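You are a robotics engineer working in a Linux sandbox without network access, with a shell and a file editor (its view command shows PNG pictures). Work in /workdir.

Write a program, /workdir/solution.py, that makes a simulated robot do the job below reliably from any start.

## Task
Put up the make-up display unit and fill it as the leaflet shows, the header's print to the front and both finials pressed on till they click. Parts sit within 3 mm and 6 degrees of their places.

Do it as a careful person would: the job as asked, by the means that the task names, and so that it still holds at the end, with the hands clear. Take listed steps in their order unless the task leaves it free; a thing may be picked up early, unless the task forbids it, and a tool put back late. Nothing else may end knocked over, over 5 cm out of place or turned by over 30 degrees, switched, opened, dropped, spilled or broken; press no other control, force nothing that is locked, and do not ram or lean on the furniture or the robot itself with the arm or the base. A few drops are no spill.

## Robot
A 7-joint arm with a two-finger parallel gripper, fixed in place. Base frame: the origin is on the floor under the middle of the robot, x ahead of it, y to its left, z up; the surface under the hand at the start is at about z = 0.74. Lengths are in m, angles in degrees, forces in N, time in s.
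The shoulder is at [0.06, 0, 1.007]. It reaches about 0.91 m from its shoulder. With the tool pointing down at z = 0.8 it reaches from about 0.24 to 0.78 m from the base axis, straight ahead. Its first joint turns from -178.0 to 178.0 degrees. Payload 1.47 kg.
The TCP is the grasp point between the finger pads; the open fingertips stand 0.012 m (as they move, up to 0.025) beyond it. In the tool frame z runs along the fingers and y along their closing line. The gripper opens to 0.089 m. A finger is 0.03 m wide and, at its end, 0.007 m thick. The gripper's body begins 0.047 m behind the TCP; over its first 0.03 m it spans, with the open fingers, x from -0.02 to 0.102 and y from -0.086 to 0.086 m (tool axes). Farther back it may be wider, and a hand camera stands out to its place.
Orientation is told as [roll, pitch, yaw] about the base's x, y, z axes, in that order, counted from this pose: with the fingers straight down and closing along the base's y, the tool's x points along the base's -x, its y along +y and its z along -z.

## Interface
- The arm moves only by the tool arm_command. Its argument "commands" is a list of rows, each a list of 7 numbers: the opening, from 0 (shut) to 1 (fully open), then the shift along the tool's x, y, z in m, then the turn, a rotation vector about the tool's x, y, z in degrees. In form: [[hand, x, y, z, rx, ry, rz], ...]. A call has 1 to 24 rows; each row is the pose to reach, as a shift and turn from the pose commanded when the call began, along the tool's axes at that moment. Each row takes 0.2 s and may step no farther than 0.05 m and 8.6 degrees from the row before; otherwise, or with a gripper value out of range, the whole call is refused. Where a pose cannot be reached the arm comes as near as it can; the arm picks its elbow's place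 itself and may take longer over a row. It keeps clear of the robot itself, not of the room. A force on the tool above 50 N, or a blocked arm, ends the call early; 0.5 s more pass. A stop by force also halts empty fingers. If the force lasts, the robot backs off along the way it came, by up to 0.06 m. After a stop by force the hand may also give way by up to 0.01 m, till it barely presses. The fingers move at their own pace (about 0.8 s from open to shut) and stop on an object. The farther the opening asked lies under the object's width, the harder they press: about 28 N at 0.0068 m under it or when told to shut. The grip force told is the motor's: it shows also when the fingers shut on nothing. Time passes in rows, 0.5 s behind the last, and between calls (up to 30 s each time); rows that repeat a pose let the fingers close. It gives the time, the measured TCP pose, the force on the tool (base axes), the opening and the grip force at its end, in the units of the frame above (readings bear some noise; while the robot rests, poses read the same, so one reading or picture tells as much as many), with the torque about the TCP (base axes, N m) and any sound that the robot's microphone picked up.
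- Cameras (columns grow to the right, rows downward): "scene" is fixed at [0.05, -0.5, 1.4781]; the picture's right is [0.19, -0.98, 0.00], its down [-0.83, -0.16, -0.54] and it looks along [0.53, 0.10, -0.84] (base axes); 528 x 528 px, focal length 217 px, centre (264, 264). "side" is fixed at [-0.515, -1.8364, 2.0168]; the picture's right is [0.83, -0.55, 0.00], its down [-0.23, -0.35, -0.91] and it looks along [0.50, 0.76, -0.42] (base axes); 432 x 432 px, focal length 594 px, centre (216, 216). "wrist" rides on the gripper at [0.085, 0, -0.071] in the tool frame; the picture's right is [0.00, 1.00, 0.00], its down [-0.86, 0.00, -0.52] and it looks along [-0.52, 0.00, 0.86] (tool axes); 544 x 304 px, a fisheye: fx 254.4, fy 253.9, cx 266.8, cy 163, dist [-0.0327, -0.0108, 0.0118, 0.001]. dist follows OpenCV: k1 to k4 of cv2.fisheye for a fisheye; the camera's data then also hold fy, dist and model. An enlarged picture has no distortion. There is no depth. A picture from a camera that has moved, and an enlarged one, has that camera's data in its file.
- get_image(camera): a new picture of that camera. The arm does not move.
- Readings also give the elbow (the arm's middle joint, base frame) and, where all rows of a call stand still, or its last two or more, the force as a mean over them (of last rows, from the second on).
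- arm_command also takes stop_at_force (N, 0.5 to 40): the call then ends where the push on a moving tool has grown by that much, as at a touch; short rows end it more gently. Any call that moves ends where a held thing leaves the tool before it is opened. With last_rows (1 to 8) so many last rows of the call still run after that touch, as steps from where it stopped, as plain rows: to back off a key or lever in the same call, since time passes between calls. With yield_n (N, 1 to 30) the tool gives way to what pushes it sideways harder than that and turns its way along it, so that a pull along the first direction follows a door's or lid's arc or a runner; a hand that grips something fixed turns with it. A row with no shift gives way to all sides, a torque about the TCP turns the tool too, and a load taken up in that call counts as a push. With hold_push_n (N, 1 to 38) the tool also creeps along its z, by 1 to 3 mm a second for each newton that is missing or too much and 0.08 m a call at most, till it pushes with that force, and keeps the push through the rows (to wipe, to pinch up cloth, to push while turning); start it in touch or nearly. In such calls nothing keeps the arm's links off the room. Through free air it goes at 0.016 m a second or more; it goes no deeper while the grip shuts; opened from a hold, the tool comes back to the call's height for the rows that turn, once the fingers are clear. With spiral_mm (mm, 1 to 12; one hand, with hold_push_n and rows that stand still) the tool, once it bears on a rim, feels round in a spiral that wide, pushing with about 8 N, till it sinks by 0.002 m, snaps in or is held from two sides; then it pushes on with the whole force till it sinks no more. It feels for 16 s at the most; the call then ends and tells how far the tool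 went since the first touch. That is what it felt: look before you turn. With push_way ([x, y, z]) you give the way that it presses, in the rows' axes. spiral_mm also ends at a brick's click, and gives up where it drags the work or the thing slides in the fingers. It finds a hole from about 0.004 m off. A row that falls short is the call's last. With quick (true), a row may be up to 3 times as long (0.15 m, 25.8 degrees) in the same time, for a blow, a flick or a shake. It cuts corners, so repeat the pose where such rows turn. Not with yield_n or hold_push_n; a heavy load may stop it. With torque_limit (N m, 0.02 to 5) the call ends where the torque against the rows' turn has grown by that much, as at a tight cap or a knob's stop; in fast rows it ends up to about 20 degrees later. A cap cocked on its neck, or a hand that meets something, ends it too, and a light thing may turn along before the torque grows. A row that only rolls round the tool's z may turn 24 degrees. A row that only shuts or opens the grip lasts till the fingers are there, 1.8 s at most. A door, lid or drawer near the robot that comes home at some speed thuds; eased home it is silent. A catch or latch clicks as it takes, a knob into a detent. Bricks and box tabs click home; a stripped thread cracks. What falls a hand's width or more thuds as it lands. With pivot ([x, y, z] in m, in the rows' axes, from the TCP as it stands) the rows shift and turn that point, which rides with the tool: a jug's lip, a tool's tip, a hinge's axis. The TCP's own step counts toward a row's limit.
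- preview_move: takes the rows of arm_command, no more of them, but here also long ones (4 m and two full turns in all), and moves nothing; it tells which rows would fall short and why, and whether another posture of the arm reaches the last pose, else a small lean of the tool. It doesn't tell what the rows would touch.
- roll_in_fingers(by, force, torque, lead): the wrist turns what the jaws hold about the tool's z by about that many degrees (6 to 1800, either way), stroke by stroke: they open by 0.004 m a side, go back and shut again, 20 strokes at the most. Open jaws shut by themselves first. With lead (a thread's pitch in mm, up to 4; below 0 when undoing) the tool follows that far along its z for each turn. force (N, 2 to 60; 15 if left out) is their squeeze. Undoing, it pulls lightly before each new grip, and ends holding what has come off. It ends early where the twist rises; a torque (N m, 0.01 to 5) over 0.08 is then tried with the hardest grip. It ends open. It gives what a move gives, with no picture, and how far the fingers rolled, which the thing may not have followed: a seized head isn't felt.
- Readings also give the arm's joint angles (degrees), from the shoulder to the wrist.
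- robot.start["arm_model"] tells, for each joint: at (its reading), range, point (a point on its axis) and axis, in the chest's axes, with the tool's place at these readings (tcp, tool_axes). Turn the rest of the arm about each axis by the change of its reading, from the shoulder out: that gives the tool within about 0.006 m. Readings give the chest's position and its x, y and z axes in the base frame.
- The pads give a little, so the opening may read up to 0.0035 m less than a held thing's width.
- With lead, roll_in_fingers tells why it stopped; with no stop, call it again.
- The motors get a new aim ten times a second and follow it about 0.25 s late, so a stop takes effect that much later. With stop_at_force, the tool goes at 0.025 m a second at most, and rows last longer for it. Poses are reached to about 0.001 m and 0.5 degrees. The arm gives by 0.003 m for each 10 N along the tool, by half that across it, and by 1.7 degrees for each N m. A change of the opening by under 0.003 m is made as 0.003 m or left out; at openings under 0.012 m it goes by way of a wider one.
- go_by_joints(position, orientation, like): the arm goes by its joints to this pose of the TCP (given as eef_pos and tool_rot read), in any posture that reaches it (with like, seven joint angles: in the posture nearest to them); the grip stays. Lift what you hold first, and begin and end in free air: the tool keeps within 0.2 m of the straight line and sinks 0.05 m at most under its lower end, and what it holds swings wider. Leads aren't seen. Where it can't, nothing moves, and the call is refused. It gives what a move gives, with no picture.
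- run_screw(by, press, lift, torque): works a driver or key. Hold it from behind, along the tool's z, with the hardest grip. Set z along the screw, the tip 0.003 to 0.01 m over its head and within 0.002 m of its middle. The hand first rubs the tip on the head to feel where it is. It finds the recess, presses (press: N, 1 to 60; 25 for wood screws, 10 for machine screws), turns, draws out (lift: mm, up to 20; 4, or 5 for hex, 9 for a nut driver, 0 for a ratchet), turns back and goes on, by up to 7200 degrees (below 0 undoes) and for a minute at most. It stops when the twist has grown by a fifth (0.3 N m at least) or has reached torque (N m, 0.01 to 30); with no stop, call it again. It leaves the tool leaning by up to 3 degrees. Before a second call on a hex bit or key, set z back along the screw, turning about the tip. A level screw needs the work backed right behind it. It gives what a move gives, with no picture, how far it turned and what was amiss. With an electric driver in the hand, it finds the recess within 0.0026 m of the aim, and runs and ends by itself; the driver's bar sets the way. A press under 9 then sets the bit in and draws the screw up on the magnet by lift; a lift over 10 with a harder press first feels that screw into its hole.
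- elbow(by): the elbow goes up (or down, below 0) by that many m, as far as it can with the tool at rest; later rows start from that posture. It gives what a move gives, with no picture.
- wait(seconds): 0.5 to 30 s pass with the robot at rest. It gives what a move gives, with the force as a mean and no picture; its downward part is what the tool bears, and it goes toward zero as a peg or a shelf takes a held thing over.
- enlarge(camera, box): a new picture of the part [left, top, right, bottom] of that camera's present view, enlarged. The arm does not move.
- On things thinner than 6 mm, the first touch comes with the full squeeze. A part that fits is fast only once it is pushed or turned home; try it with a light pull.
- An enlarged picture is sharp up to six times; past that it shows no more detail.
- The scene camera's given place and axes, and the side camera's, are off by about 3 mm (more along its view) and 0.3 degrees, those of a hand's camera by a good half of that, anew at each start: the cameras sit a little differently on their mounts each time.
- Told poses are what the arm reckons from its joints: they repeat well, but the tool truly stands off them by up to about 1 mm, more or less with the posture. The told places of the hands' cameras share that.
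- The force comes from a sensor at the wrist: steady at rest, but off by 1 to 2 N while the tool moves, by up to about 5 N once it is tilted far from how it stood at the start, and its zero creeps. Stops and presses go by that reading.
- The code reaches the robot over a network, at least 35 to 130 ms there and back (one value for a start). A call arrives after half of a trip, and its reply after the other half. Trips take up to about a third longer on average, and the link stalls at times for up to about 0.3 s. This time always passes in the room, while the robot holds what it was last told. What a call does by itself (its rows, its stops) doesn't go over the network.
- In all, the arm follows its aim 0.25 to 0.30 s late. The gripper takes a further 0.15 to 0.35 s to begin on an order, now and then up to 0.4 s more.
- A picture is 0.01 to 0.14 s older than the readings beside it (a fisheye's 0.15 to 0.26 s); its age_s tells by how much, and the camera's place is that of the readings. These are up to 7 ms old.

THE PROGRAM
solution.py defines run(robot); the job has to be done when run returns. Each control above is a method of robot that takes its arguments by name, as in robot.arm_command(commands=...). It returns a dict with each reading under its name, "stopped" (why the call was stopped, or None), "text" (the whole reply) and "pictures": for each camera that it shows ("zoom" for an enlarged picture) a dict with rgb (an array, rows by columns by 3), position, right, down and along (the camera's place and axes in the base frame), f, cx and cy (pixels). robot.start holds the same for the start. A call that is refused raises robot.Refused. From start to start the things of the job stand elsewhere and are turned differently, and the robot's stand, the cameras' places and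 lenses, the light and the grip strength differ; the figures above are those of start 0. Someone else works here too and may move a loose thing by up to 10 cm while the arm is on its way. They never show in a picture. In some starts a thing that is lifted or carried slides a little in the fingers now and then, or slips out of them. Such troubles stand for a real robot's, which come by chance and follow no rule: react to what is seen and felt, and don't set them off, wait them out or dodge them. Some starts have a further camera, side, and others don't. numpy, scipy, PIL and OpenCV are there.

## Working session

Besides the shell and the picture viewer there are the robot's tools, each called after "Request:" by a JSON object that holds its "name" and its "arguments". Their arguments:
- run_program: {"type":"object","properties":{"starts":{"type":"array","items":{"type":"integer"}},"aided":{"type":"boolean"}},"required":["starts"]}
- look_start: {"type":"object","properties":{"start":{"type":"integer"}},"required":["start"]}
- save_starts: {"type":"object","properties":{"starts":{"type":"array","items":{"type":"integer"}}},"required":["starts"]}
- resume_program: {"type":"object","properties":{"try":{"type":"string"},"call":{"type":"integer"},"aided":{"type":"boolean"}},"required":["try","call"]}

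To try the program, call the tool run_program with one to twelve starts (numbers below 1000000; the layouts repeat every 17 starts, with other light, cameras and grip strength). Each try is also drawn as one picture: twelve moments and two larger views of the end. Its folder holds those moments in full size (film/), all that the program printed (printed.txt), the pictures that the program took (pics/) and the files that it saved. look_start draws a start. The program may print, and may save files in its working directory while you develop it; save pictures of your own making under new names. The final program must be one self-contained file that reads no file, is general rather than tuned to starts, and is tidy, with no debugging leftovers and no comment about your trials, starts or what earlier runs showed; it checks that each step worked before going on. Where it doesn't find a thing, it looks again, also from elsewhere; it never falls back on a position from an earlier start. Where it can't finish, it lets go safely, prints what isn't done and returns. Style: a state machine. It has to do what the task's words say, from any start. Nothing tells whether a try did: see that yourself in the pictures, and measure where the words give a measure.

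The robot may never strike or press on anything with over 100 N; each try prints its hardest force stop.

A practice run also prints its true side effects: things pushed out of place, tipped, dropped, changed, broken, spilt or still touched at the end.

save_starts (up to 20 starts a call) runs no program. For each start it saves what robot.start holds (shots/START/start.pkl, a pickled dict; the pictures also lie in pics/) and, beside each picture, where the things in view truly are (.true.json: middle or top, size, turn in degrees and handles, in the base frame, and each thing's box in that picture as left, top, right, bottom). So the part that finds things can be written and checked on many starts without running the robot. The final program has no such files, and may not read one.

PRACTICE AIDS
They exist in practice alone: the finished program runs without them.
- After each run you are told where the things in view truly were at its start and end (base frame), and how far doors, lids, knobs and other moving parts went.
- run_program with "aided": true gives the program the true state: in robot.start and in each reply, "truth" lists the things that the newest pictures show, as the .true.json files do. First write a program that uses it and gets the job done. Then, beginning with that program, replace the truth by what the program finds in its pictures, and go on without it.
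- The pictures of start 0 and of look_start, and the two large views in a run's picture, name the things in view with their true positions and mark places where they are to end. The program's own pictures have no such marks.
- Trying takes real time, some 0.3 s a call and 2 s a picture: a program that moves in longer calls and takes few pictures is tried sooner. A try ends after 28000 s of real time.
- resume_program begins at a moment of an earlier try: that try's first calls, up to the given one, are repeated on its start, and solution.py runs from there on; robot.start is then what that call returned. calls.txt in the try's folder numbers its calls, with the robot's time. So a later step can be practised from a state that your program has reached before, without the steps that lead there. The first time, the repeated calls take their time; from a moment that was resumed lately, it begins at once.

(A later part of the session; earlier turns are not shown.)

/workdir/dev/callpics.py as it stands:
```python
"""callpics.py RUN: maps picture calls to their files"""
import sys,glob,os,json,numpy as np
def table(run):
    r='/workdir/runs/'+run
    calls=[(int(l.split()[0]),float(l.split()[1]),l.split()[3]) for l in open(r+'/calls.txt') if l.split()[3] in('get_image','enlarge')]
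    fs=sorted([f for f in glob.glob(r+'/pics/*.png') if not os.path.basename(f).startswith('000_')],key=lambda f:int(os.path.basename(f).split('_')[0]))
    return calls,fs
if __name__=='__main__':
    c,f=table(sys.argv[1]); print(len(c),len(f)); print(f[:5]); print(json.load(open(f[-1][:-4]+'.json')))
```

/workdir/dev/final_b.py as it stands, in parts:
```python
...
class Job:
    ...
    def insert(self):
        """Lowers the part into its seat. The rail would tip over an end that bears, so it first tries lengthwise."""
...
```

```bash
cd /workdir && cat src/45_scene.py
```

```text
# ------------------------------------------------------------- the whole scene

FIXTURES = [("base", "base"), ("leaflet", "leaflet"), ("first mat", "mat"), ("second mat", "mat")]
FIXTURE_KINDS = ["base", "leaflet", "mat"]
PART_KINDS = ["header", "rail", "post", "pot", "bottle", "lipstick", "finial"]  # in the order of the search
DULL_PAINTS = ("beige", "brown")  # looked for last, when what resembles them is accounted for
HEAP_CELL, HEAP_SLOPE = 0.005, 1.6
HEAP_DOUBTS = (0, 0.012, 0.025, 0.04)  # how far the hand may go into the cloth's outline if it has to
LEVELS = TABLE_Z + np.array([0, MAT_TOP, 13, 21, 46, 148]) * MM  # the table, the mats and the seats' floors
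NEAR = (2, 2, 2, 3, 3, 3)  # slack of a thing that should be where it was
SETTLED = (3, 3, 0.5, 0.2, 0.2, 3)  # of one that stands firm
FLAT = (2, 2, 0.05, 0.03, 0.03, 3)  # and of one that can only slide


def inventory():
    things = ([Thing(name, SHAPES[kind], np.eye(4)) for name, kind in FIXTURES]
              + [Thing(seat.name, SHAPES[seat.kind], np.eye(4), seat.paint) for seat in SEATS])
    return sorted(things, key=lambda t: ((FIXTURE_KINDS + PART_KINDS).index(t.kind), t.paint in DULL_PAINTS))


def equal_turns(shape, step=15):
    """The turns about its own z that leave a shape as it is."""
    return turn(np.arange(0, 360, 360 / shape.symmetry if shape.symmetry else step)[:, None] * Z)


def turned_like(shape, frame, model):
    """The pose that equals frame for this shape and is turned most like the model."""
    if not shape.symmetry:
        return pose(place_of(frame), (turn(swing(model[:3, 2], frame[:3, 2])) @ model)[:3, :3])
    frames = frame @ equal_turns(shape)
    return frames[(frames[:, :3, 0] @ model[:3, 0]).argmax()]


def levelled(frame):
    """A pose that is nearly upright, put upright and, if it is near one, on a level that things stand on."""
    off = min(LEVELS - frame[2, 3], key=abs)
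    return shifted(turned_about(frame, place_of(frame), swing(frame[:3, 2], Z)), off * (abs(off) < 2.5 * MM) * Z)


def paint_seen(thing, colours, others):
    """What share of the thing's visible main colour the pictures bear out, and how much of it is in view."""
    points, normals, paints = thing.shape.skin
    main = paints == thing.shape.solids[0].paint
    points, normals = apply(thing.pose, points[main]), normals[main] @ thing.pose[:3, :3].T
    agree = seen = 0.0
    for c in colours:
        sight = unit(c.view.eye - points)
        pixels = c.view.project(points)
        areas = np.maximum(dot(sight, normals), 0) * c.view.inside(pixels)
        if areas.any():
            areas *= ~c.view.hidden(points + sight * 2 * MM, others) * (1 - c.view.sample(c.like("glare"), pixels))
            agree += areas @ c.view.sample(c.like(thing.paint or thing.shape.solids[0].paint), pixels)
            seen += areas.sum()
    return agree / max(seen, 1e-6), seen


def print_contrast(header, views):
    """How much the brightness varies over the face of the header that should bear the print."""
    grid = np.stack(np.meshgrid(spread(80, 2), -2, 62 + spread(28, 2)), -1).reshape(-1, 3) * MM
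    points, spreads = apply(header.pose, grid), []
    for view in views:
        pixels = view.project(points)
        shown = view.inside(pixels) & ~view.hidden(points, [])
        if shown.mean() > 0.5 and unit(header.middle - view.eye) @ header.pose[:3, 1] > 0.2:
            shades = view.sample(view.shade, pixels[shown]).mean(-1)
            spreads.append(np.median(shades) - np.percentile(shades, 4))
    return min(spreads, default=None)


class Scene:
    """What is known of the table and the things on it."""

    def __init__(self):
        self.things, self.table, self.grey = {}, None, None
        self.heap = np.zeros((0, 3))
        self.rng = np.random.default_rng(0)

    def put(self, thing):
        self.things[thing.name] = thing

    def besides(self, *names):
        return [thing for name, thing in self.things.items() if name not in names]

    def with_heap_lower(self, by):
        """The cloth is lower than its outline lets it seem."""
        scene = copy(self)
        scene.heap = self.heap - by * Z
        return scene

    def doubted(self, things):
        """The scene and, if the cloth is near one of the things, the same with the cloth lower and lower."""
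        near = any((np.linalg.norm(self.heap - thing.middle, axis=1) < 0.2).any() for thing in things)
        return map(self.with_heap_lower, HEAP_DOUBTS if near else HEAP_DOUBTS[:1])

    def without(self, *things):
        scene = copy(self)
        scene.things = {name: thing for name, thing in self.things.items() if thing not in things}
        return scene

    def missing(self):
        return [thing for thing in inventory() if thing.name not in self.things]

    def level(self, points):
        """The height of the table, the mat or the base under the points."""
        heights = np.zeros(points.shape[:-1])
        for thing in (t for t in self.things.values() if t.kind in ("mat", "base")):
            own = apply(inverse(thing.pose), points.reshape(-1, 3)).reshape(points.shape)
            for solid in (s for s in thing.shape.solids if s.paint):
                over = (np.abs(own - solid.centre) < solid.half)[..., :2].all(-1)
                heights = np.maximum(heights, over * (solid.centre + solid.half)[2])
        return TABLE_Z + heights

    # ---- seats

    def carriers(self, seat):
        """The things that a seat is in; none while they aren't in place themselves."""
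        if seat.carrier == "base":
            return [self.things["base"]]
        names = {"rail": ["rail"], "posts": ["left post", "right post"],
                 "post": [seat.name.replace("finial", "post")]}[seat.carrier]
        carriers = [self.occupant(s) for s in SEATS if s.name in names]
        return carriers if all(carriers) else []

    def seat_pose(self, seat):
        """Where a part stands when it is home."""
        frames = [turned_like(c.shape, c.pose, self.things["base"].pose) for c in self.carriers(seat)]
        if not frames:
            return None
        mouths = [apply(frame, seat.mouth[None])[0] for frame in frames]
        across = mouths[-1] - mouths[0] if len(frames) > 1 else frames[0][:3, 0]
        return pose(np.mean(mouths, axis=0) - seat.depth * Z) @ turn(bearing(across) * Z)

    def occupant(self, seat):
        """The part that sits in a seat, if it is the right one."""
        goal = self.seat_pose(seat)
        for thing in self.things.values() if goal is not None else ():
            if (thing.kind, thing.paint) == (seat.kind, seat.paint):
                distance, angle = apart(turned_like(thing.shape, thing.pose, goal), goal)
                if distance < 7 * MM and angle < 8 and thing.pose[2, 3] - goal[2, 3] < 4 * MM:
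                    return thing
        return None

    # ---- recognition

    def _colours(self, views):
        self.grey = table_grey(views)
        colours = [Colours(view, self.grey) for view in views]
        self.table = table_extent(colours)
        for c in colours:
            c.keep_to(self.table)
        return colours

    def find_base(self, views):
        colours = self._colours(views)
        result = search(inventory()[0], colours, self)
        if result:
            self.put(result.thing)
        return self.things.get("base")

    def recognise(self, views):
        """Brings everything up to date with these pictures of the whole table."""
        colours, old = self._colours(views), self.things
        seated = [self.occupant(seat) for seat in SEATS if "base" in old]
        for view in close_ones(colours):
            register(view, self.besides("leaflet"))
        self.things = {}
        for stage in (FIXTURE_KINDS, PART_KINDS):
            for thing in (t for t in old.values() if t.kind in stage):
                others = [t for t in old.values() if t is not thing]
                result = self._confirm(thing, colours, others)
                if result and stage is PART_KINDS and thing not in seated and result.weakest < SURE_FIT:
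                    result = reconsider(result, colours, others, self)
                unseen = thing in seated and paint_seen(thing, colours, others)[1] < 0.5
                if unseen or (result and np.abs(result.thing.corners - thing.corners).max() < 2.5 * MM):
                    self._keep(thing, colours)
                elif result:
                    self._accept(result.thing, colours)
            for look in (self._look_at_likely_places, self._search):
                for thing in self.missing():
                    result = thing.kind in stage and look(thing, colours)
                    if result:
                        self._accept(result.thing, colours)
            self._register(close_ones(colours), old)
        self._find_holders()
        self._find_heap(colours)

    def _look_at_likely_places(self, thing, colours):
        results = [self._confirm(thing.at(frame), colours, self.besides(), SURE_FIT)
                   for frame in self._likely_poses(thing)]
        return max(filter(None, results), key=edge_merit, default=None)

    def _search(self, thing, colours):
        return search(thing, colours, self) or thing.kind == "pot" and search_upturned(thing, colours, self)

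    def _register(self, views, old):
        """The arm's pose is a little off in each picture; this makes them agree on the things found."""
        for _ in range(2):
            for view in views:
                register(view, self.besides("leaflet"))
            for thing in self.besides("leaflet"):
                if thing is not old.get(thing.name):
                    self.put(fit(thing, views, self.besides(thing.name), 0.002, FLAT).thing)

    def _confirm(self, thing, colours, others, share=GOOD_FIT):
        """The fit of a thing that is about where it is thought to be, or None."""
        if thing.kind == "leaflet":
            score, seen = colour_score(thing, thing.pose, colours)
            return Fit(thing, 1, 1, 1) if score > 0.4 * seen else None
        slack, share = (NEAR, share) if may_tumble(thing.shape) else (SETTLED, 0.75 * share)
        result = fit(thing, close_ones(colours), others, 0.004, slack)
        painted = thing.kind == "header" or paint_seen(result.thing, colours, others)[0] > 0.15
        return result if painted and convincing(result, share) and not overlaps(result.thing, others) else None

    def _accept(self, thing, colours):
        views = close_ones(colours)
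        if thing.kind == "post" and thing.tilt > 10:
            thing = by_its_pin(thing, views, self.besides(thing.name))
        thing = self.settled(thing, views)
        if thing.kind == "header":
            other_way = thing.at(thing.pose @ turn(180 * Z))
            front, back = print_contrast(thing, views), print_contrast(other_way, views)
            if (0.1 if back is None else back) > (0.1 if front is None else front):
                thing = other_way
        self._keep(thing, colours)

    def _keep(self, thing, colours):
        self.put(thing)
        for c in colours:
            c.cover(thing)

    def settled(self, thing, views):
        """A thing that stands or lies about flat on the ground is put flat on it."""
        if thing.kind == "leaflet":
            return thing
        doubt = (2.5 if may_tumble(thing.shape) else 8) * MM
        for flat in flat_poses(thing, 10, self):
            if np.abs(thing.at(flat).corners - thing.corners)[:, 2].max() < doubt:
                return fit(thing.at(flat), views, self.besides(thing.name), 0.002, FLAT).thing
        return thing.at(shifted(thing.pose, max(TABLE_Z - lowest(thing.shape, thing.pose), 0) * Z))

    def _holder_poses(self, kind):
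        """For each mat and way round: where it would hold a post or the header."""
        places = {"post": POST_HOLDERS, "header": [HEADER_STAND]}.get(kind, [])
        return [(mat.at(frame), frame @ pose(np.array([*place, MAT_TOP]) * MM))
                for mat in self.things.values() if mat.kind == "mat"
                for frame in mat.pose @ equal_turns(mat.shape) for place in places]

    def _likely_poses(self, thing):
        seated = [self.seat_pose(seat) for seat in SEATS
                  if (seat.kind, seat.paint) == (thing.kind, thing.paint) and "base" in self.things]
        return [frame for _, frame in self._holder_poses(thing.kind)] + [f for f in seated if f is not None]

    def _find_holders(self):
        for thing in self.besides():
            for mat, frame in self._holder_poses(thing.kind):
                if apart(frame, thing.pose)[0] < 0.01:
                    self.put(Thing(mat.name, HOLDER_MAT, mat.pose))

    def _find_heap(self, colours):
        """The top of the space that the cloth may fill: no view shows anything else through it."""
        masks = []
        for c in colours:
            cloth = cv2.morphologyEx(c.like("cloth") * c.free, cv2.MORPH_CLOSE, c.window(0.04))
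            masks.append(np.maximum(cloth, 1 - c.free))
        axes = [np.arange(low, high, HEAP_CELL) for low, high in AREA.T + [[0, 0.15], [0, 0]]]
        ground = np.stack([*np.meshgrid(*axes), np.full((len(axes[1]), len(axes[0])), TABLE_Z + HEAP_CELL)], -1)
        share, seen = paint_share(ground, "cloth", colours)
        patches, _ = ndimage.label(ndimage.binary_opening((share > 0.5) & (seen > 0.5), iterations=2))
        large = (np.bincount(patches.ravel()) * HEAP_CELL ** 2 > 0.005)[patches] & (patches > 0)
        under = ndimage.binary_dilation(ndimage.binary_fill_holes(large), iterations=2)
        self.heap = np.zeros((0, 3))
        if under.any():
            heights = np.arange(0, 0.13, HEAP_CELL)
            points = ground[under][:, None] + heights[:, None] * Z
            against = sum(c.view.sample(mask, c.view.project(points)) < 0.15 for c, mask in zip(colours, masks))
            filled, inside = np.logical_and.accumulate(against < 2, axis=1), under.copy()
            inside[under] = filled[:, 0]
            depth = ndimage.distance_transform_edt(inside)[under] * HEAP_CELL
            self.heap = points[filled & (heights < HEAP_SLOPE * depth[:, None] + 0.01)]


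def calibrate(base, views, mount):
    """The base and the camera's true place on the hand, from pictures taken with the hand turned about its axis.

    The base is fitted to each picture by itself; the answer is what makes these fits agree.
    """
    start = mount
    prior = 1 / np.r_[0.05, 0.05, 0.3 * MM, np.radians([0.2, 0.2, 20]), [2 * MM] * 3, np.radians([0.2] * 3)] ** 2
    for reaches in ((0.003, 0.006, 0.012), (0.002, 0.005), (0.0015,)):
        drift = inverse(start) @ mount
        drift = np.r_[0, 0, base.pose[2, 3] - TABLE_Z, np.radians(swing(Z, base.pose[:3, 2])),
                      place_of(drift), np.radians(turn_of(drift))]
        left, right = np.diag(prior), -prior * drift
        for view in views:
            view.mount_at(mount)
            own = max((fit(base, [view], [], reach, (10, 10, 2, 0.3, 0.3, 5)) for reach in reaches), key=edge_merit)
            if not convincing(own, SURE_FIT):
                continue
            match = match_edges(view, own.thing, visible_outline(view, own.thing, []), MM)
            gaps = match.points - apply(base.pose @ inverse(own.thing.pose), match.points)
            rows, _ = edge_equations(match, base.middle, MM / 2)
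            camera_rows, weights = edge_equations(match, view.eye, MM / 2)
            rows = np.hstack([rows, -camera_rows @ np.kron(np.eye(2), view.camera[:3, :3])])
            left += 4 * rows.T @ (rows * weights[:, None])
            right += 4 * rows.T @ (weights * (match.offsets + dot(match.normals, gaps)))
        step = np.linalg.solve(left, right)
        base = base.at(nudged(base.pose, step[:6], base.middle))
        mount = mount @ nudged(np.eye(4), step[6:], np.zeros(3))
    return base, mount
```

```bash
cd /workdir && cat src/40_find.py; cat dev/pics.py; cat runs/057_start86492/pics/004_wrist.json runs/057_start86492/pics/005_zoom.json
```

```text
# ------------------------------------------------------------ finding things

# hue and its half range; saturation and brightness ranges, the table's grey being 1
PAINTS = {
    "beige": (25, 6, 0.20, 0.42, 0.70, 1.9), "pink": (332, 9, 0.30, 0.58, 0.70, 1.9),
    "orange": (18, 6, 0.58, 0.92, 0.80, 1.9), "red": (355, 7, 0.50, 0.90, 0.50, 1.6),
    "purple": (267, 9, 0.43, 0.72, 0.45, 1.5), "brown": (13, 6, 0.25, 0.62, 0.30, 0.9),
    "light": (34, 8, 0.17, 0.35, 0.55, 1.6), "dark": (20, 7, 0.27, 0.62, 0.30, 1.0),
    "gold": (41, 6, 0.52, 0.88, 0.75, 1.9), "teal": (180, 10, 0.36, 0.85, 0.50, 1.5),
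    "brass": (46, 15, 0.19, 0.62, 0.22, 1.9), "card": (352, 16, 0.09, 0.26, 0.65, 1.9),
    "cloth": (260, 14, 0.16, 0.40, 0.30, 1.6), "mat": (203, 22, 0.10, 0.34, 0.30, 0.85),
    "floor": (33, 9, 0.33, 0.66, 0.65, 1.8),
    "black": (0, 180, -1.0, 0.10, -1.0, 0.40), "white": (0, 180, -1.0, 0.10, 1.10, 9.0),
    "table": (0, 180, -1.0, 0.08, 0.50, 1.40), "glare": (0, 180, -1.0, 0.25, 1.45, 9.0),
}
TELLING = {"black": (0.7, 0.4)}  # for and against: shadows look black too, and glossy black may look grey
STANCES = {0: 1.0, 90: 0.9, 20: 0.8, 70: 0.8, 180: 0.7}  # tilts to try, and their odds
DARK_SPOTS = {SHAPES["finial"]: 0, DARK_POT: 180}  # shapes without a colour, and the one tilt to try
AREA = np.array([[0.25, -0.70], [0.95, 0.66]])  # the part of the table that is searched
LEAFLET_LEAN = 35
GOOD_FIT, SURE_FIT, CLEAR_FIT = 0.33, 0.45, 0.56  # shares of a thing's edges that have to be found
IN_SIGHT = 8  # the least amount of them that tells its pose


def table_grey(views):
    """The colour that the camera gives to the table's grey."""
    greys = []
    for view in views:
        pixels = view.rgb[::4, ::4].reshape(-1, 3).astype(float) + 1
        top = pixels.max(1)
        greys.append(np.median(pixels[(pixels.min(1) > 0.7 * top) & (top > 0.8 * np.median(top))], axis=0))
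    return np.median(greys, axis=0)


def within(value, low, high, soft):
    return np.clip(np.minimum(value - low, high - value) / soft + 1, 0, 1)


class Colours:
    """Tells how much each pixel of a view looks like a paint, and which are accounted for."""

    def __init__(self, view, grey):
        self.view, self._likeness, self._votes = view, {}, {}
        smooth = cv2.GaussianBlur(view.rgb.astype(np.float32), (0, 0), 0.6 if view.fisheye else 1.0)
        self.hsv = cv2.cvtColor(smooth / grey.astype(np.float32), cv2.COLOR_RGB2HSV).astype(np.float16)
        self.free = view.inside(view.grid).astype(np.float32)
        self.cover(Thing("hand", view.hand, view.tool))

    def keep_to(self, table):
        """Leaves out the floor, which has the colour of brass."""
        rays = self.view.rays(self.view.grid)
        spots = self.view.eye + rays * (TABLE_Z - self.view.eye[2]) / np.minimum(rays[..., 2:], -0.01)
        beyond = ((spots[..., :2] < table[0] + 0.008) | (spots[..., :2] > table[1] - 0.008)).any(-1)
        self.free[beyond & (cv2.dilate(self.like("floor") + self.like("black"), np.ones((5, 5))) > 0.3)] = 0
        self._votes.clear()

    def cover(self, thing):
        """Leaves out what a known thing fills, unless other things may lie on it."""
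        for solid in thing.shape.solids:
            if (thing.shape.kind, solid.paint) not in (("base", "white"), ("mat", "mat")):
                pixels = self.view.project(apply(thing.pose, corners(solid)))
                hull = cv2.convexHull(np.rint(np.clip(pixels, -5000, 5000)).astype(np.int32))
                cv2.fillConvexPoly(self.free, hull, 0)
        self._votes.clear()

    def window(self, angle):
        return np.ones((int(self.view.focal[0] * angle / 2) * 2 + 1,) * 2)

    def like(self, paint):
        if paint not in self._likeness:
            hue, saturation, value = cv2.split(self.hsv.astype(np.float32))
            if paint == "print":
                lines = cv2.morphologyEx(value, cv2.MORPH_BLACKHAT, np.ones((5, 5))) > 0.08 * value + 0.02
                paper = cv2.dilate(self.like("table") + self.like("white"), np.ones((5, 5))) > 0.5
                likeness = cv2.morphologyEx(lines * paper * self.free, cv2.MORPH_CLOSE, self.window(0.14))
            elif paint == "spot":
                around = cv2.morphologyEx(value, cv2.MORPH_CLOSE, self.window(0.12))
                likeness = within(value / (around + 0.01), -1, 0.66, 0.1) * within(saturation, -1, 0.13, 0.05)
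                likeness = cv2.morphologyEx(likeness * (value < 0.5), cv2.MORPH_CLOSE, self.window(0.025))
            else:
                middle, half, *ranges = PAINTS[paint]
                likeness = (within((hue - middle + 180) % 360 - 180, -half, half, 4)
                            * within(saturation, *ranges[:2], 0.05) * within(value, *ranges[2:], 0.08))
            self._likeness[paint] = np.rint(likeness * 255).astype(np.uint8)
        return self._likeness[paint] * np.float32(1 / 255)

    def votes(self, paint):
        """For each pixel: 1 speaks for the paint, -1 against it. Glare and other parts say little."""
        if paint not in self._votes:
            like = self.like(paint)
            ground = np.maximum(self.like("table"), self.like("mat") * (paint != "mat"))
            against = np.maximum(ground, 0.35 * (1 - self.like("glare")))
            pro, contra = TELLING.get(paint, (1, 1))
            self._votes[paint] = self.free * (pro * like - contra * (1 - like) * against)
        return self._votes[paint]


def close_ones(colours):
    """The enlarged views, which are the ones that are fit for edges."""
    return [c.view for c in colours if c.view.fisheye is None]


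def colour_score(thing, frames, colours):
    """How well the pictures' colours bear out the thing at these poses.

    Gives the votes on the surface that the views would show, and how much
    that is, both counted in whole views of the thing.
    """
    points, normals, paints = thing.shape.skin
    frames = frames.astype(np.float32)
    middles = apply(frames, thing.shape.middle[None])[..., 0, :]
    score, seen = np.zeros((2,) + middles.shape[:-1])
    for paint in set(paints) - {""}:
        world = apply(frames, points[paints == paint].astype(np.float32))
        for c in colours:
            if not c.view.shows(middles, thing.shape.radius).any():
                continue
            sight = np.einsum("...i,...ij->...j", unit(c.view.eye - middles), frames[..., :3, :3])
            areas = np.maximum(sight @ normals[paints == paint].T, 0)
            pixels = c.view.project(world)
            score += dot(areas, c.view.sample(c.votes(thing.paint if paint == OWN else paint), pixels))
            seen += dot(areas, c.view.sample(c.free, pixels))
    return score, seen


def mean_colour(thing, frames, colours):
    """The colour score with less regard to how many views there are of a place."""
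    score, seen = colour_score(thing, frames, colours)
    return score / np.sqrt(seen + 1)


def paint_share(points, paint, colours):
    """In what share of the views that see them the points have this paint, and in how many."""
    agree, count = 0, 0
    for c in colours:
        pixels = c.view.project(points.astype(np.float32))
        agree = agree + c.view.sample(c.like(paint) * c.free, pixels)
        count = count + c.view.sample(c.free, pixels)
    return agree / np.maximum(count, 1), count


def seed_points(paint, top, colours, scene):
    """Points over the table that several views show in this paint, with weights."""
    heights = TABLE_Z + np.arange(0.006, top, 0.007)[:, None, None]
    found = []
    for c in colours:
        rays = c.view.rays(scene.rng.permutation(c.view.grid[c.like(paint) * c.free > 0.6])[:800])
        points = c.view.eye + rays * (heights - c.view.eye[2]) / np.minimum(rays[:, 2:], -0.1)
        found.append(points.reshape(-1, 3))
    points = np.vstack(found)
    points = points[((points[:, :2] > scene.table[0] - 0.02) & (points[:, :2] < scene.table[1] + 0.02)).all(1)]
    if not len(points):
        return points, np.zeros(0)
    share, count = paint_share(points, paint, colours)
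    return points, np.maximum(share * count / (count + 1.5) - 0.35, 0) ** 2


def lowest(shape, frames):
    return apply(frames, shape.corners)[..., 2].min(-1)


def may_tumble(shape):
    return shape.kind not in FIXTURE_KINDS


def rested(shape, frames, scene):
    """The poses raised or lowered onto what is under their middles."""
    ground = scene.level(apply(frames, shape.middle[None])[..., 0, :]) if may_tumble(shape) else TABLE_Z
    return shifted(frames, np.multiply.outer(ground - lowest(shape, frames), Z))


def flat_poses(thing, within_angle, scene):
    """The thing resting on each face that looks about downward, the nearest first."""
    faces = np.vstack([thing.pose[:3, :3].T, -thing.pose[:3, :3].T])
    if not thing.shape.symmetry:
        faces = np.array([faces[2], faces[5], unit(np.cross(np.cross(faces[2], Z + 1e-6), faces[2]))])
    angles = angle_between(faces, Z)
    return [rested(thing.shape, turned_about(thing.pose, thing.middle, swing(faces[i], Z)), scene)
            for i in angles.argsort() if angles[i] < within_angle]


def random_poses(thing, tilt, seeds, scene):
    """Poses with this tilt that have the first solid at the seeds; flat ones rest on the ground."""
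    shape, count, rng = thing.shape, len(seeds), scene.rng
    spin = 90 * rng.integers(4, size=(count, 1)) * may_tumble(shape)
    frames = turn(rng.uniform(0, 360, (count, 1)) * Z) @ turn(tilt * X) @ turn(spin * Z)
    anchor = shape.solids[0].centre + shape.solids[0].half * rng.uniform(-0.6, 0.6, (count, 3))
    frames = shifted(frames, seeds - np.einsum("nij,nj->ni", frames[:, :3, :3], anchor))
    aloft = (rng.random(count) < 0.4 * is_free(shape, tilt)) & (lowest(shape, frames) > TABLE_Z)
    return np.where(aloft[:, None, None], frames, rested(shape, frames, scene))


def is_free(shape, tilt):
    return may_tumble(shape) and tilt % 90 > 0


def distinct(shape, frames, scores, count):
    """The best poses, no two of which are about the same."""
    ends = apply(frames, shape.middle + np.array([Z, -Z, X * (shape.symmetry in (1, 2))]) * shape.radius)
    scores, picked = np.where(scores > 0.5 * scores.max(), scores, 0), []
    while len(picked) < count and scores.max() > 0:
        picked.append(scores.argmax())
        scores[np.linalg.norm(ends - ends[picked[-1]], axis=-1).max(-1) < 0.4 * shape.radius] = 0
    return frames[picked]


def climb(thing, frames, colours, scene, free):
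    """Jiggles each pose toward better colours; only free ones may tip or leave the ground."""
    shape, tries, rng = thing.shape, 20, scene.rng
    for size in 0.7 ** np.arange(7):
        steps = rng.normal(size=(len(frames), tries, 6)) * size * (rng.random((len(frames), tries, 6)) < 0.6)
        steps[:, 0] = 0
        steps *= [0.15 * shape.radius] * 2 + [0.006] + [15 * free] * 2 + [15]
        middle = apply(frames, shape.middle[None])
        trials = (pose(middle + steps[..., :3]) @ turn(steps[..., 3:].reshape(-1, 3)).reshape(-1, tries, 4, 4)
                  @ pose(-middle) @ frames[:, None])
        trials[..., 2, 3] += np.maximum(TABLE_Z - lowest(shape, trials), 0)
        trials = trials if free else rested(shape, trials, scene)
        scores = mean_colour(thing, trials, colours)
        frames = trials[np.arange(len(frames)), scores.argmax(1)]
    return frames, scores.max(1)


def edge_merit(result):
    return ((result.share + result.weakest) / 2 - 0.22) * result.amount


def convincing(result, share=GOOD_FIT):
    return result.share > share and result.weakest > 0.6 * share


def first_or_better(results):
    """The first fit, unless another is clearly better."""
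    best = max(results, key=edge_merit)
    return best if edge_merit(best) > 1.1 * edge_merit(results[0]) + 1 else results[0]


def fit_from_afar(thing, views, others):
    """Edge fit from a rough pose; it tries the turns that colours can't tell apart."""
    shape = thing.shape
    views = [v for v in views if v.shows(thing.middle, shape.radius)]
    if not may_tumble(shape):
        return max((fit(thing, views, others, reach, (30, 30, 1, 0.3, 0.3, 10)) for reach in (0.006, 0.015)),
                   key=edge_merit)
    spins = {"lipstick": (0, 30, 60), "post": (0, 30, 60, 90, 120, 150)}.get(shape.kind, (0,))
    return max((fit(thing.at(thing.pose @ turn(a * Z)), views, others, 0.004, (6, 6, 4, 6, 6, 20))
                for a in spins), key=edge_merit)


def overlaps(thing, others):
    inner = apply(thing.pose, thing.shape.skin.points)
    return any((o.shape.distance(apply(inverse(o.pose), inner)) < 0.5 * MM).mean() > 0.3 for o in others
               if o.shape.kind == thing.shape.kind or o.shape.kind not in ("base", "rail", "mat"))


def rough_poses(thing, seeds, weights, colours, scene):
    """The poses that the colours bear out best. Dark spots need many, since shadows look like them."""
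    shape, rough = thing.shape, []
    stances, count = ({DARK_SPOTS[shape]: 1.0}, 12) if shape in DARK_SPOTS else (STANCES, 5)
    for tilt, odds in stances.items() if may_tumble(shape) else [(-LEAFLET_LEAN * (shape.kind == "leaflet"), 1)]:
        frames = random_poses(thing, tilt, seeds[scene.rng.choice(len(seeds), 400, p=weights / weights.sum())], scene)
        frames = distinct(shape, frames, mean_colour(thing, frames, colours), count)
        if len(frames):
            frames, scores = climb(thing, frames, colours, scene, is_free(shape, tilt))
            rough += [(odds * mean_colour(thing, frame, colours), frame)
                      for frame in distinct(shape, frames, scores, count - 2)]
    rough.sort(key=lambda entry: -entry[0])
    return [frame for score, frame in rough[:count + 1] if score > 0.6 * rough[0][0]]


def merit(result, colours, others):
    """How well edges and colours together bear out a fit, and how likely its stance is; 0 if they don't."""
    thing = result.thing
    score, seen = colour_score(thing, thing.pose, colours)
    if thing.kind == "leaflet":
        return score * (0.5 + result.share) * (score > 0.4 * seen)
    if result.share < GOOD_FIT or score < 0.05 * seen or overlaps(thing, others):
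        return 0
    odds = STANCES.get(round(thing.tilt / 10) * 10, STANCES[20]) ** {"finial": 3, "rail": 0}.get(thing.kind, 1)
    return odds * (score / seen + 0.5) * edge_merit(result) / np.sqrt(result.amount)


def end_for_end(thing):
    """The thing turned over, with its first solid in the same place."""
    centre = apply(thing.pose, thing.shape.solids[0].centre[None])[0]
    return thing.at(turned_about(thing.pose, centre, 180 * thing.pose[:3, 0]))


def by_its_pin(post, views, others):
    """The ends of a fallen post look much alike; this puts its top where the pin is seen."""
    ends = [fit(end, views, others, 0.002, (2,) * 6).thing for end in (post, end_for_end(post))]
    pins = [fit(Thing("pin", PIN, end.pose), views, others + [end], MM, (0.3,) * 6) for end in ends]
    as_it_is, turned = ((pin.share - 0.2) * pin.amount for pin in pins)
    return ends[1] if turned > as_it_is + 1 else post


def slid_poses(thing):
    """The thing a little way off, lengthwise and crosswise; the rail also a pocket further on."""
    level = thing.pose[:3, np.abs(thing.pose[2, :3]).argmin()]
    pockets = (-POCKET_PITCH, POCKET_PITCH) if thing.kind == "rail" else ()
    return ([shifted(thing.pose, 6 * MM * heading(bearing(level) + a)) for a in range(0, 360, 90)]
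            + [thing.pose @ pose(pitch * MM * X) for pitch in pockets])


def lookalikes(thing, scene):
    """Poses that are easily taken for the one that the thing seems to have."""
    frame, ends = thing.pose, [thing, end_for_end(thing)]
    tips = [15 * heading(a) for a in range(0, 360, 90)]
    tips += {"finial": [90 * heading(a) for a in range(0, 360, 45)], "post": [90 * frame[:3, 2]],
             "rail": [a * frame[:3, 0] for a in (90, 180, 270)]}.get(thing.kind, [])
    return ([end.pose for end in ends] + [flat for end in ends for flat in flat_poses(end, 60, scene)]
            + [turned_about(frame, thing.middle, tip) for tip in tips] + slid_poses(thing))


def reconsider(result, colours, others, scene):
    """The best of a fit and those of its lookalikes."""
    for _ in range(3):
        rivals = [fit(result.thing.at(frame), close_ones(colours), others, 0.004, (6, 6, 3, 6, 6, 15))
                  for frame in lookalikes(result.thing, scene)]
        best = max(rivals, key=lambda rival: merit(rival, colours, others))
        if merit(best, colours, others) <= 1.05 * merit(result, colours, others):
            break
        result = best
    return result


def search(thing, colours, scene):
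    """Looks for a thing whose place is unknown; gives its fit, or None."""
    shape, others = thing.shape, scene.besides()
    seeds, weights = seed_points(thing.paint or shape.solids[0].paint,
                                 shape.height + 0.05 * may_tumble(shape), colours, scene)
    results, tried = [], [o for o in others if o.kind == shape.kind]
    for _ in range(8 if shape in DARK_SPOTS else 4):
        for other in tried:
            weights *= np.where(other.shape.distance(apply(inverse(other.pose), seeds)) < 0.008, 0.05, 1)
        if not weights.any() or (results and convincing(results[0], CLEAR_FIT)):
            break
        fits = [fit_from_afar(thing.at(frame), close_ones(colours), others)
                for frame in rough_poses(thing, seeds, weights, colours, scene)]
        tried = [result.thing for result in fits]
        fits.sort(key=lambda result: -merit(result, colours, others))
        if fits and may_tumble(shape):
            fits[0] = reconsider(fits[0], colours, others, scene)
        results = sorted((r for r in results + fits[:1] if merit(r, colours, others) > 0),
                         key=lambda result: -merit(result, colours, others))
    return results[0] if results else None


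def search_upturned(pot, colours, scene):
    """A pot that lies upside down shows hardly more than a dark spot."""
    result = search(Thing(pot.name, DARK_POT, pot.pose, "spot"), colours, scene)
    if result and result.thing.tilt > 150 and convincing(result, SURE_FIT):
        return result._replace(thing=pot.at(result.thing.pose))
    return None


def fit_held(thing, view, others):
    """The fit of a thing that may have slid and turned between the pads; None if the picture doesn't tell."""
    axes = view.tool[:3, :3]
    still = fit(thing, [view], others, 0.002, (0.5, 0.5, 1, 0.5, 0.5, 0.5), axes)
    if still.amount < IN_SIGHT:
        return still._replace(thing=thing)
    if still.weakest > CLEAR_FIT + 0.1:
        return still
    if len(visible_outline(view, thing, others)) < 0.8 * len(visible_outline(view, thing, [])):
        return still if convincing(still, CLEAR_FIT) else None

    def worth(result):
        distance, angle = apart(*(inverse(t.pose) @ view.tool for t in (thing, result.thing)))
        return (result.share + result.weakest) / 2 - 4 / (result.amount + 4) - 3 * distance - 0.003 * angle

    angles, slack = ((0,), 0.5) if thing.kind == "finial" else ((0, -10, 10, -22, 22), 4)  # its outline shows no turn
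    slides = (view.tool @ pose([x * MM, 0, z * MM]) @ turn(angle * Y) @ inverse(view.tool)
              for x, z, angle in product((0, -7, 7), (-6, 0, 6, 12, 18), angles))
    slid = max((fit(thing.at(slide @ thing.pose), [view], others, 0.004, (3, 0.5, 3, 0.5, slack, 0.5), axes)
                for slide in slides), key=worth)
    if convincing(slid, CLEAR_FIT) and worth(slid) > worth(still) + 0.08:
        return slid
    return still if convincing(still, SURE_FIT) else None


def table_extent(colours):
    """The corners of the table's top, as far as it lies in the searched area."""
    axes = [np.arange(low, high, 0.005) for low, high in AREA.T]
    grid = np.stack([*np.meshgrid(*axes, indexing="ij"), np.full([len(a) for a in axes], TABLE_Z)], -1)
    wood, seen = paint_share(grid, "floor", colours)
    patches = ndimage.label(np.pad(wood > 0.4, 1, constant_values=True))[0]
    floor = (patches == patches[0, 0])[1:-1, 1:-1]  # brass has its colour too, but doesn't reach the area's rim
    spans, strip = [], abs(axes[1]) < 0.4
    for i, ticks in enumerate(axes):
        bare, shown = (np.compress(strip, mask, 1 - i).sum(1 - i) for mask in (floor, seen > 0))
        runs = ndimage.label(bare < (0.3, 0.12)[i] * (shown + 1))[0]
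        strip = runs == np.bincount(runs[runs > 0]).argmax()
        spans.append(ticks[strip][[0, -1]])
    return np.array(spans).T
import sys,glob,cv2,numpy as np
ims=[]
S=int(sys.argv[1])
for a in sys.argv[2:]:
    run,pat=a.split(':'); 
    for f in sorted(glob.glob(f'/workdir/runs/{run}/dbg/{pat}*.jpg'))[:1]:
        im=cv2.resize(cv2.imread(f),(S,S),interpolation=cv2.INTER_AREA); cv2.putText(im,f.split('/')[-3][4:]+' '+f.split('/')[-1][:-4],(3,12),0,0.45,(0,255,255)); ims.append(im)
c=min(len(ims),max(1,1250//S)); ims+=[0*ims[0]]*(-len(ims)%c)
cv2.imwrite('/workdir/v/a.png',np.vstack([np.hstack(ims[i:i+c]) for i in range(0,len(ims),c)]))
{"position": [0.4302, 0.1697, 1.1504], "right": [0.1143, -0.9934, 0.0032], "down": [-0.9923, -0.1142, -0.0494], "along": [0.0495, 0.0025, -0.9987], "f": 254.4, "cx": 266.8, "cy": 163.0, "fy": 253.9, "dist": [-0.0327, -0.0108, 0.0118, 0.001], "model": "fisheye", "age_s": 0.18}{"position": [0.4303, 0.1698, 1.1503], "right": [0.1146, -0.9934, 0.0034], "down": [-0.9922, -0.1146, -0.0493], "along": [0.0494, 0.0023, -0.9987], "f": 325.9, "cx": 273.9, "cy": 294.4, "age_s": 0.17}
```

```bash
cd /workdir && cat src/30_view.py | head -150; grep -n -i -B2 -A8 "header" src/25_parts.py | head -90
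```

```text
# ------------------------------------------------------- the hand and its eye

FULL_OPENING = 0.089
CAMERA_MOUNT = pose([0.0851, 0.0006, -0.0704],
                    np.column_stack([Y, unit([-0.856, 0, -0.517]), unit([-0.517, 0, 0.856])]))


def fingertip(opening):
    """How far the fingertips stand beyond the TCP at this opening."""
    return np.sqrt(0.056 ** 2 - (opening / 2 - 0.0085) ** 2) - 0.031


def hand_shape(opening, with_camera=True):
    hand = Shape("hand", 5, 1)
    h, t = opening / 2 / MM, fingertip(opening) / MM

    def block(x, y, z):
        hand.solid((x[1] - x[0], abs(y[1] - y[0])), z, at=(np.mean(x), np.mean(y)))

    for s in (-1, 1):
        block((-15.5, 15.5), (s * h, s * (h + 7.3)), (t - 40, t - 2))
        block((-13.5, 13.5), (s * h, s * (h + 7.3)), (t - 10, t))
        block((-9, 9), (s * (h + 7), s * (h + 13.5)), (t - 42, t - 8))
        block((-14.5, 14.5), (s * (h + 2), s * (h + 18)), (-60, t - 39))
        block((-10, 10), (s * (h + 10), s * (h + 32)), (-70, t - 47))
        block((-8, 8), (s * (h + 20), s * min(h + 51, 87)), (-80, t - 60))
    block((-24, 31), (-52, 52), (-65, -47))
    if with_camera:
        block((-31, 34), (-52, 52), (-100, -65))
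        block((-40, 40), (-50, 50), (-300, -100))
        block((-53, -30), (-18, 18), (-122, -82))
        block((73, 109), (-17, 17), (-98, -64))
        block((35, 85), (-10, 10), (-122, -85))
    return hand.done()


class View:
    """A picture of the wrist camera, with the tool's pose when it was taken."""

    def __init__(self, picture, opening, mount):
        self.rgb = picture["rgb"]
        self.focal = np.array([picture["f"], picture.get("fy", picture["f"])])
        self.centre = np.array([picture["cx"], picture["cy"]]) - 0.5
        self.fisheye = [float(k) for k in picture["dist"]] if picture.get("model") == "fisheye" else None
        axes = np.column_stack([picture["right"], picture["down"], picture["along"]])
        self.tool = pose(picture["position"], Rotation.from_matrix(axes).as_matrix()) @ inverse(CAMERA_MOUNT)
        self.mount_at(mount)
        self.hand = hand_shape(opening, with_camera=False)

    @cached_property
    def shade(self):
        return cv2.GaussianBlur(np.log(self.rgb.astype(np.float32) + 40), (0, 0), 0.7)

    @property
    def grid(self):
        """The column and row of each pixel."""
        return np.moveaxis(np.indices(self.rgb.shape[:2], np.float32)[::-1], 0, -1)

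    def mount_at(self, mount):
        self.camera = self.told = self.tool @ mount

    @property
    def eye(self):
        return place_of(self.camera)

    def project(self, points):
        p = (points - self.eye.astype(points.dtype)) @ self.camera[:3, :3].astype(points.dtype)
        if self.fisheye is None:
            scale = 1 / np.maximum(p[..., 2], 1e-4)
        else:
            r = np.hypot(p[..., 0], p[..., 1]) + 1e-9
            a = np.arctan2(r, p[..., 2])
            scale = a * self._bend(np.minimum(a, 1.5) ** 2) / r
        return self.centre.astype(p.dtype) + self.focal.astype(p.dtype) * p[..., :2] * scale[..., None]

    def _bend(self, square):
        k = self.fisheye
        return 1 + square * (k[0] + square * (k[1] + square * (k[2] + square * k[3])))

    def rays(self, pixels):
        p = (pixels - self.centre) / self.focal
        if self.fisheye is None:
            ahead = np.ones(p.shape[:-1])
        else:
            bent = a = np.linalg.norm(p, axis=-1) + 1e-9
            for _ in range(6):
                a = bent / self._bend(a ** 2)
            ahead = bent / np.tan(a)
        return unit(np.concatenate([p, ahead[..., None]], -1)) @ self.camera[:3, :3].T

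    def inside(self, pixels, border=3):
        ok = ((pixels > border) & (pixels < np.array(self.rgb.shape[1::-1]) - 1 - border)).all(-1)
        if self.fisheye is not None:
            ok &= np.linalg.norm(pixels - self.centre, axis=-1) < self.focal[0]
        return ok

    def shows(self, points, radius):
        """Whether a ball around each point may reach into the picture."""
        size = 1.5 * self.focal[0] * radius / np.linalg.norm(points - self.eye, axis=-1)
        half = np.array(self.rgb.shape[1::-1]) / 2
        return (np.abs(self.project(points) - half) < half + size[..., None]).all(-1)

    def hidden(self, points, things, grow=0.0):
        """Which points the hand or one of the things hides."""
        out = np.zeros(len(points), bool)
        if not len(points):
            return out
        way = unit(points - self.eye)
        for shape, frame, margin in [(self.hand, self.tool, 1.5 * MM)] + [
                (t.shape, t.pose, grow) for t in things]:
            to = apply(frame, shape.middle[None])[0] - self.eye
            near = ~out & (dot(to, to) - np.maximum(way @ to, 0) ** 2 < (shape.radius + 0.003) ** 2)
            if near.any():
                back = inverse(frame)
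                out[near] = shape.blocks(apply(back, self.eye[None])[0], apply(back, points[near]), margin)
        return out

    def sample(self, image, pixels):
        flat = pixels.reshape(-1, 2).astype(np.float32)
        rows = -(-len(flat) // 1024)
        grid = np.resize(flat, (rows, 1024, 2))
        values = cv2.remap(image, grid, None, cv2.INTER_LINEAR, borderMode=cv2.BORDER_REPLICATE)
        return values.reshape(rows * 1024, -1)[:len(flat)].reshape(pixels.shape[:-1] + image.shape[2:])


class Thing:
    def __init__(self, name, shape, frame, paint=None):
        self.name, self.shape, self.pose, self.paint = name, shape, frame, paint

    def at(self, frame):
        return Thing(self.name, self.shape, frame, self.paint)

    @property
    def middle(self):
        return apply(self.pose, self.shape.middle[None])[0]

    @property
    def kind(self):
        return self.shape.kind

    @property
    def corners(self):
        return apply(self.pose, self.shape.corners)

    @property
    def tilt(self):
        return float(angle_between(self.pose[:3, 2], Z))

11-POT_WELLS = [(x, -64) for x in (-90, -30, 30, 90)]
12-SOCKETS = [(-105, 68), (105, 68)]
13:POST_HOLDERS, HEADER_STAND = [(-100, 25), (100, 25)], (0, 97)  # on one of the mats
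14-OUT, IN, UP = (1, 0), (-1, 0), (0, 1)
15-
16-
17-def base_shape():
18-    s = Shape("base", 6, 1)
19-    s.box((266, 50), (0, BAR_TOP), "black", at=(0, 70), bevel=0.7, corner=3)
20-    s.box((266, 140), (0, TRAY_TOP), "white", at=(0, -25), corner=5)
21-    for wells, radius in ((POT_WELLS, 19.3), (BOTTLE_WELLS, 15.3)):
--
85-
86-
87:def header_shape():
88-    """The print is on the face that looks along -y."""
89:    s = Shape("header", 4, 1)
90-    s.box((197.6, 4), (0, 100), "card", bevel=0.3)
91-    return s.done()
92-
93-
94-def finial_shape():
95-    s = Shape("finial", 2, 0)
96-    s.cylinder(24.7, (0, 14.3), "spot", bevel=0.3, top=0, foot=0.8)
97-    s.solid((16, 16), (14.3, 20.5), "spot", round=True)
--
102-
103-def mat_shape(with_holders):
104:    """One of the two mats carries the holders of the posts and the header."""
105-    s = Shape("mat", 10, 1 if with_holders else 2)
106-    s.box((270, 230), (0, MAT_TOP), "mat", bevel=1, corner=2)
107-    if with_holders:
108:        s.solid((207, 15), (MAT_TOP, 30), at=HEADER_STAND)
109-        for holder in POST_HOLDERS:
110-            s.solid((31, 27), (MAT_TOP, 18), at=holder)
111-    return s.done()
112-
113-
114-def leaflet_shape():
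115-    s = Shape("leaflet", 12, 1)
116-    s.box((420, 1), (0, 297), "print", bevel=0)
--
119-
120-SHAPES = {s.kind: s for s in (base_shape(), rail_shape(), lipstick_shape(), bottle_shape(), pot_shape(),
121:                              post_shape(), header_shape(), finial_shape(), mat_shape(False),
122-                              leaflet_shape())}
123-HOLDER_MAT, PIN, DARK_POT = mat_shape(True), pin_shape(), pot_shape(None, "spot")
124-
125-# The leaflet's steps. A seat gives the part, what carries it, where its mouth is and how deep it goes.
126-Seat = namedtuple("Seat", "name step kind paint carrier mouth depth")
127-
128-
129-def seats(step, kind, paints, carrier, places, top, depth):
--
138-         + seats(5, "pot", ["pink", "gold", "teal", "purple"], "base", POT_WELLS, TRAY_TOP, 11)
139-         + seats(6, "post", [None] * 2, "base", SOCKETS, BAR_TOP, 33)
140:         + seats(7, "header", [None], "posts", [(0, 0)], POST_TOP, 102)
141-         + seats(8, "finial", [None] * 2, "post", [(0, 0)] * 2, PIN_TOP, PIN_TOP - POST_TOP))
```

```bash
cd /workdir && python3 - <<'EOF'
import sys; sys.path.insert(0,'dev')
import cv2,numpy as np
from callpics import table
c,f=table('057_start86492')
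sel=[(a,b) for a,b in zip(c,f) if a[0]<=31 and 'zoom' in b]
ims=[]
for a,b in sel:
    im=cv2.resize(cv2.imread(b),(380,380),interpolation=cv2.INTER_AREA); cv2.putText(im,str(a[0]),(3,15),0,0.5,(0,255,255)); ims.append(im)
cv2.imwrite('v/a.png',np.vstack([np.hstack(ims[:5]),np.hstack(ims[5:10])]))
EOF
```

```text
(no output)
```

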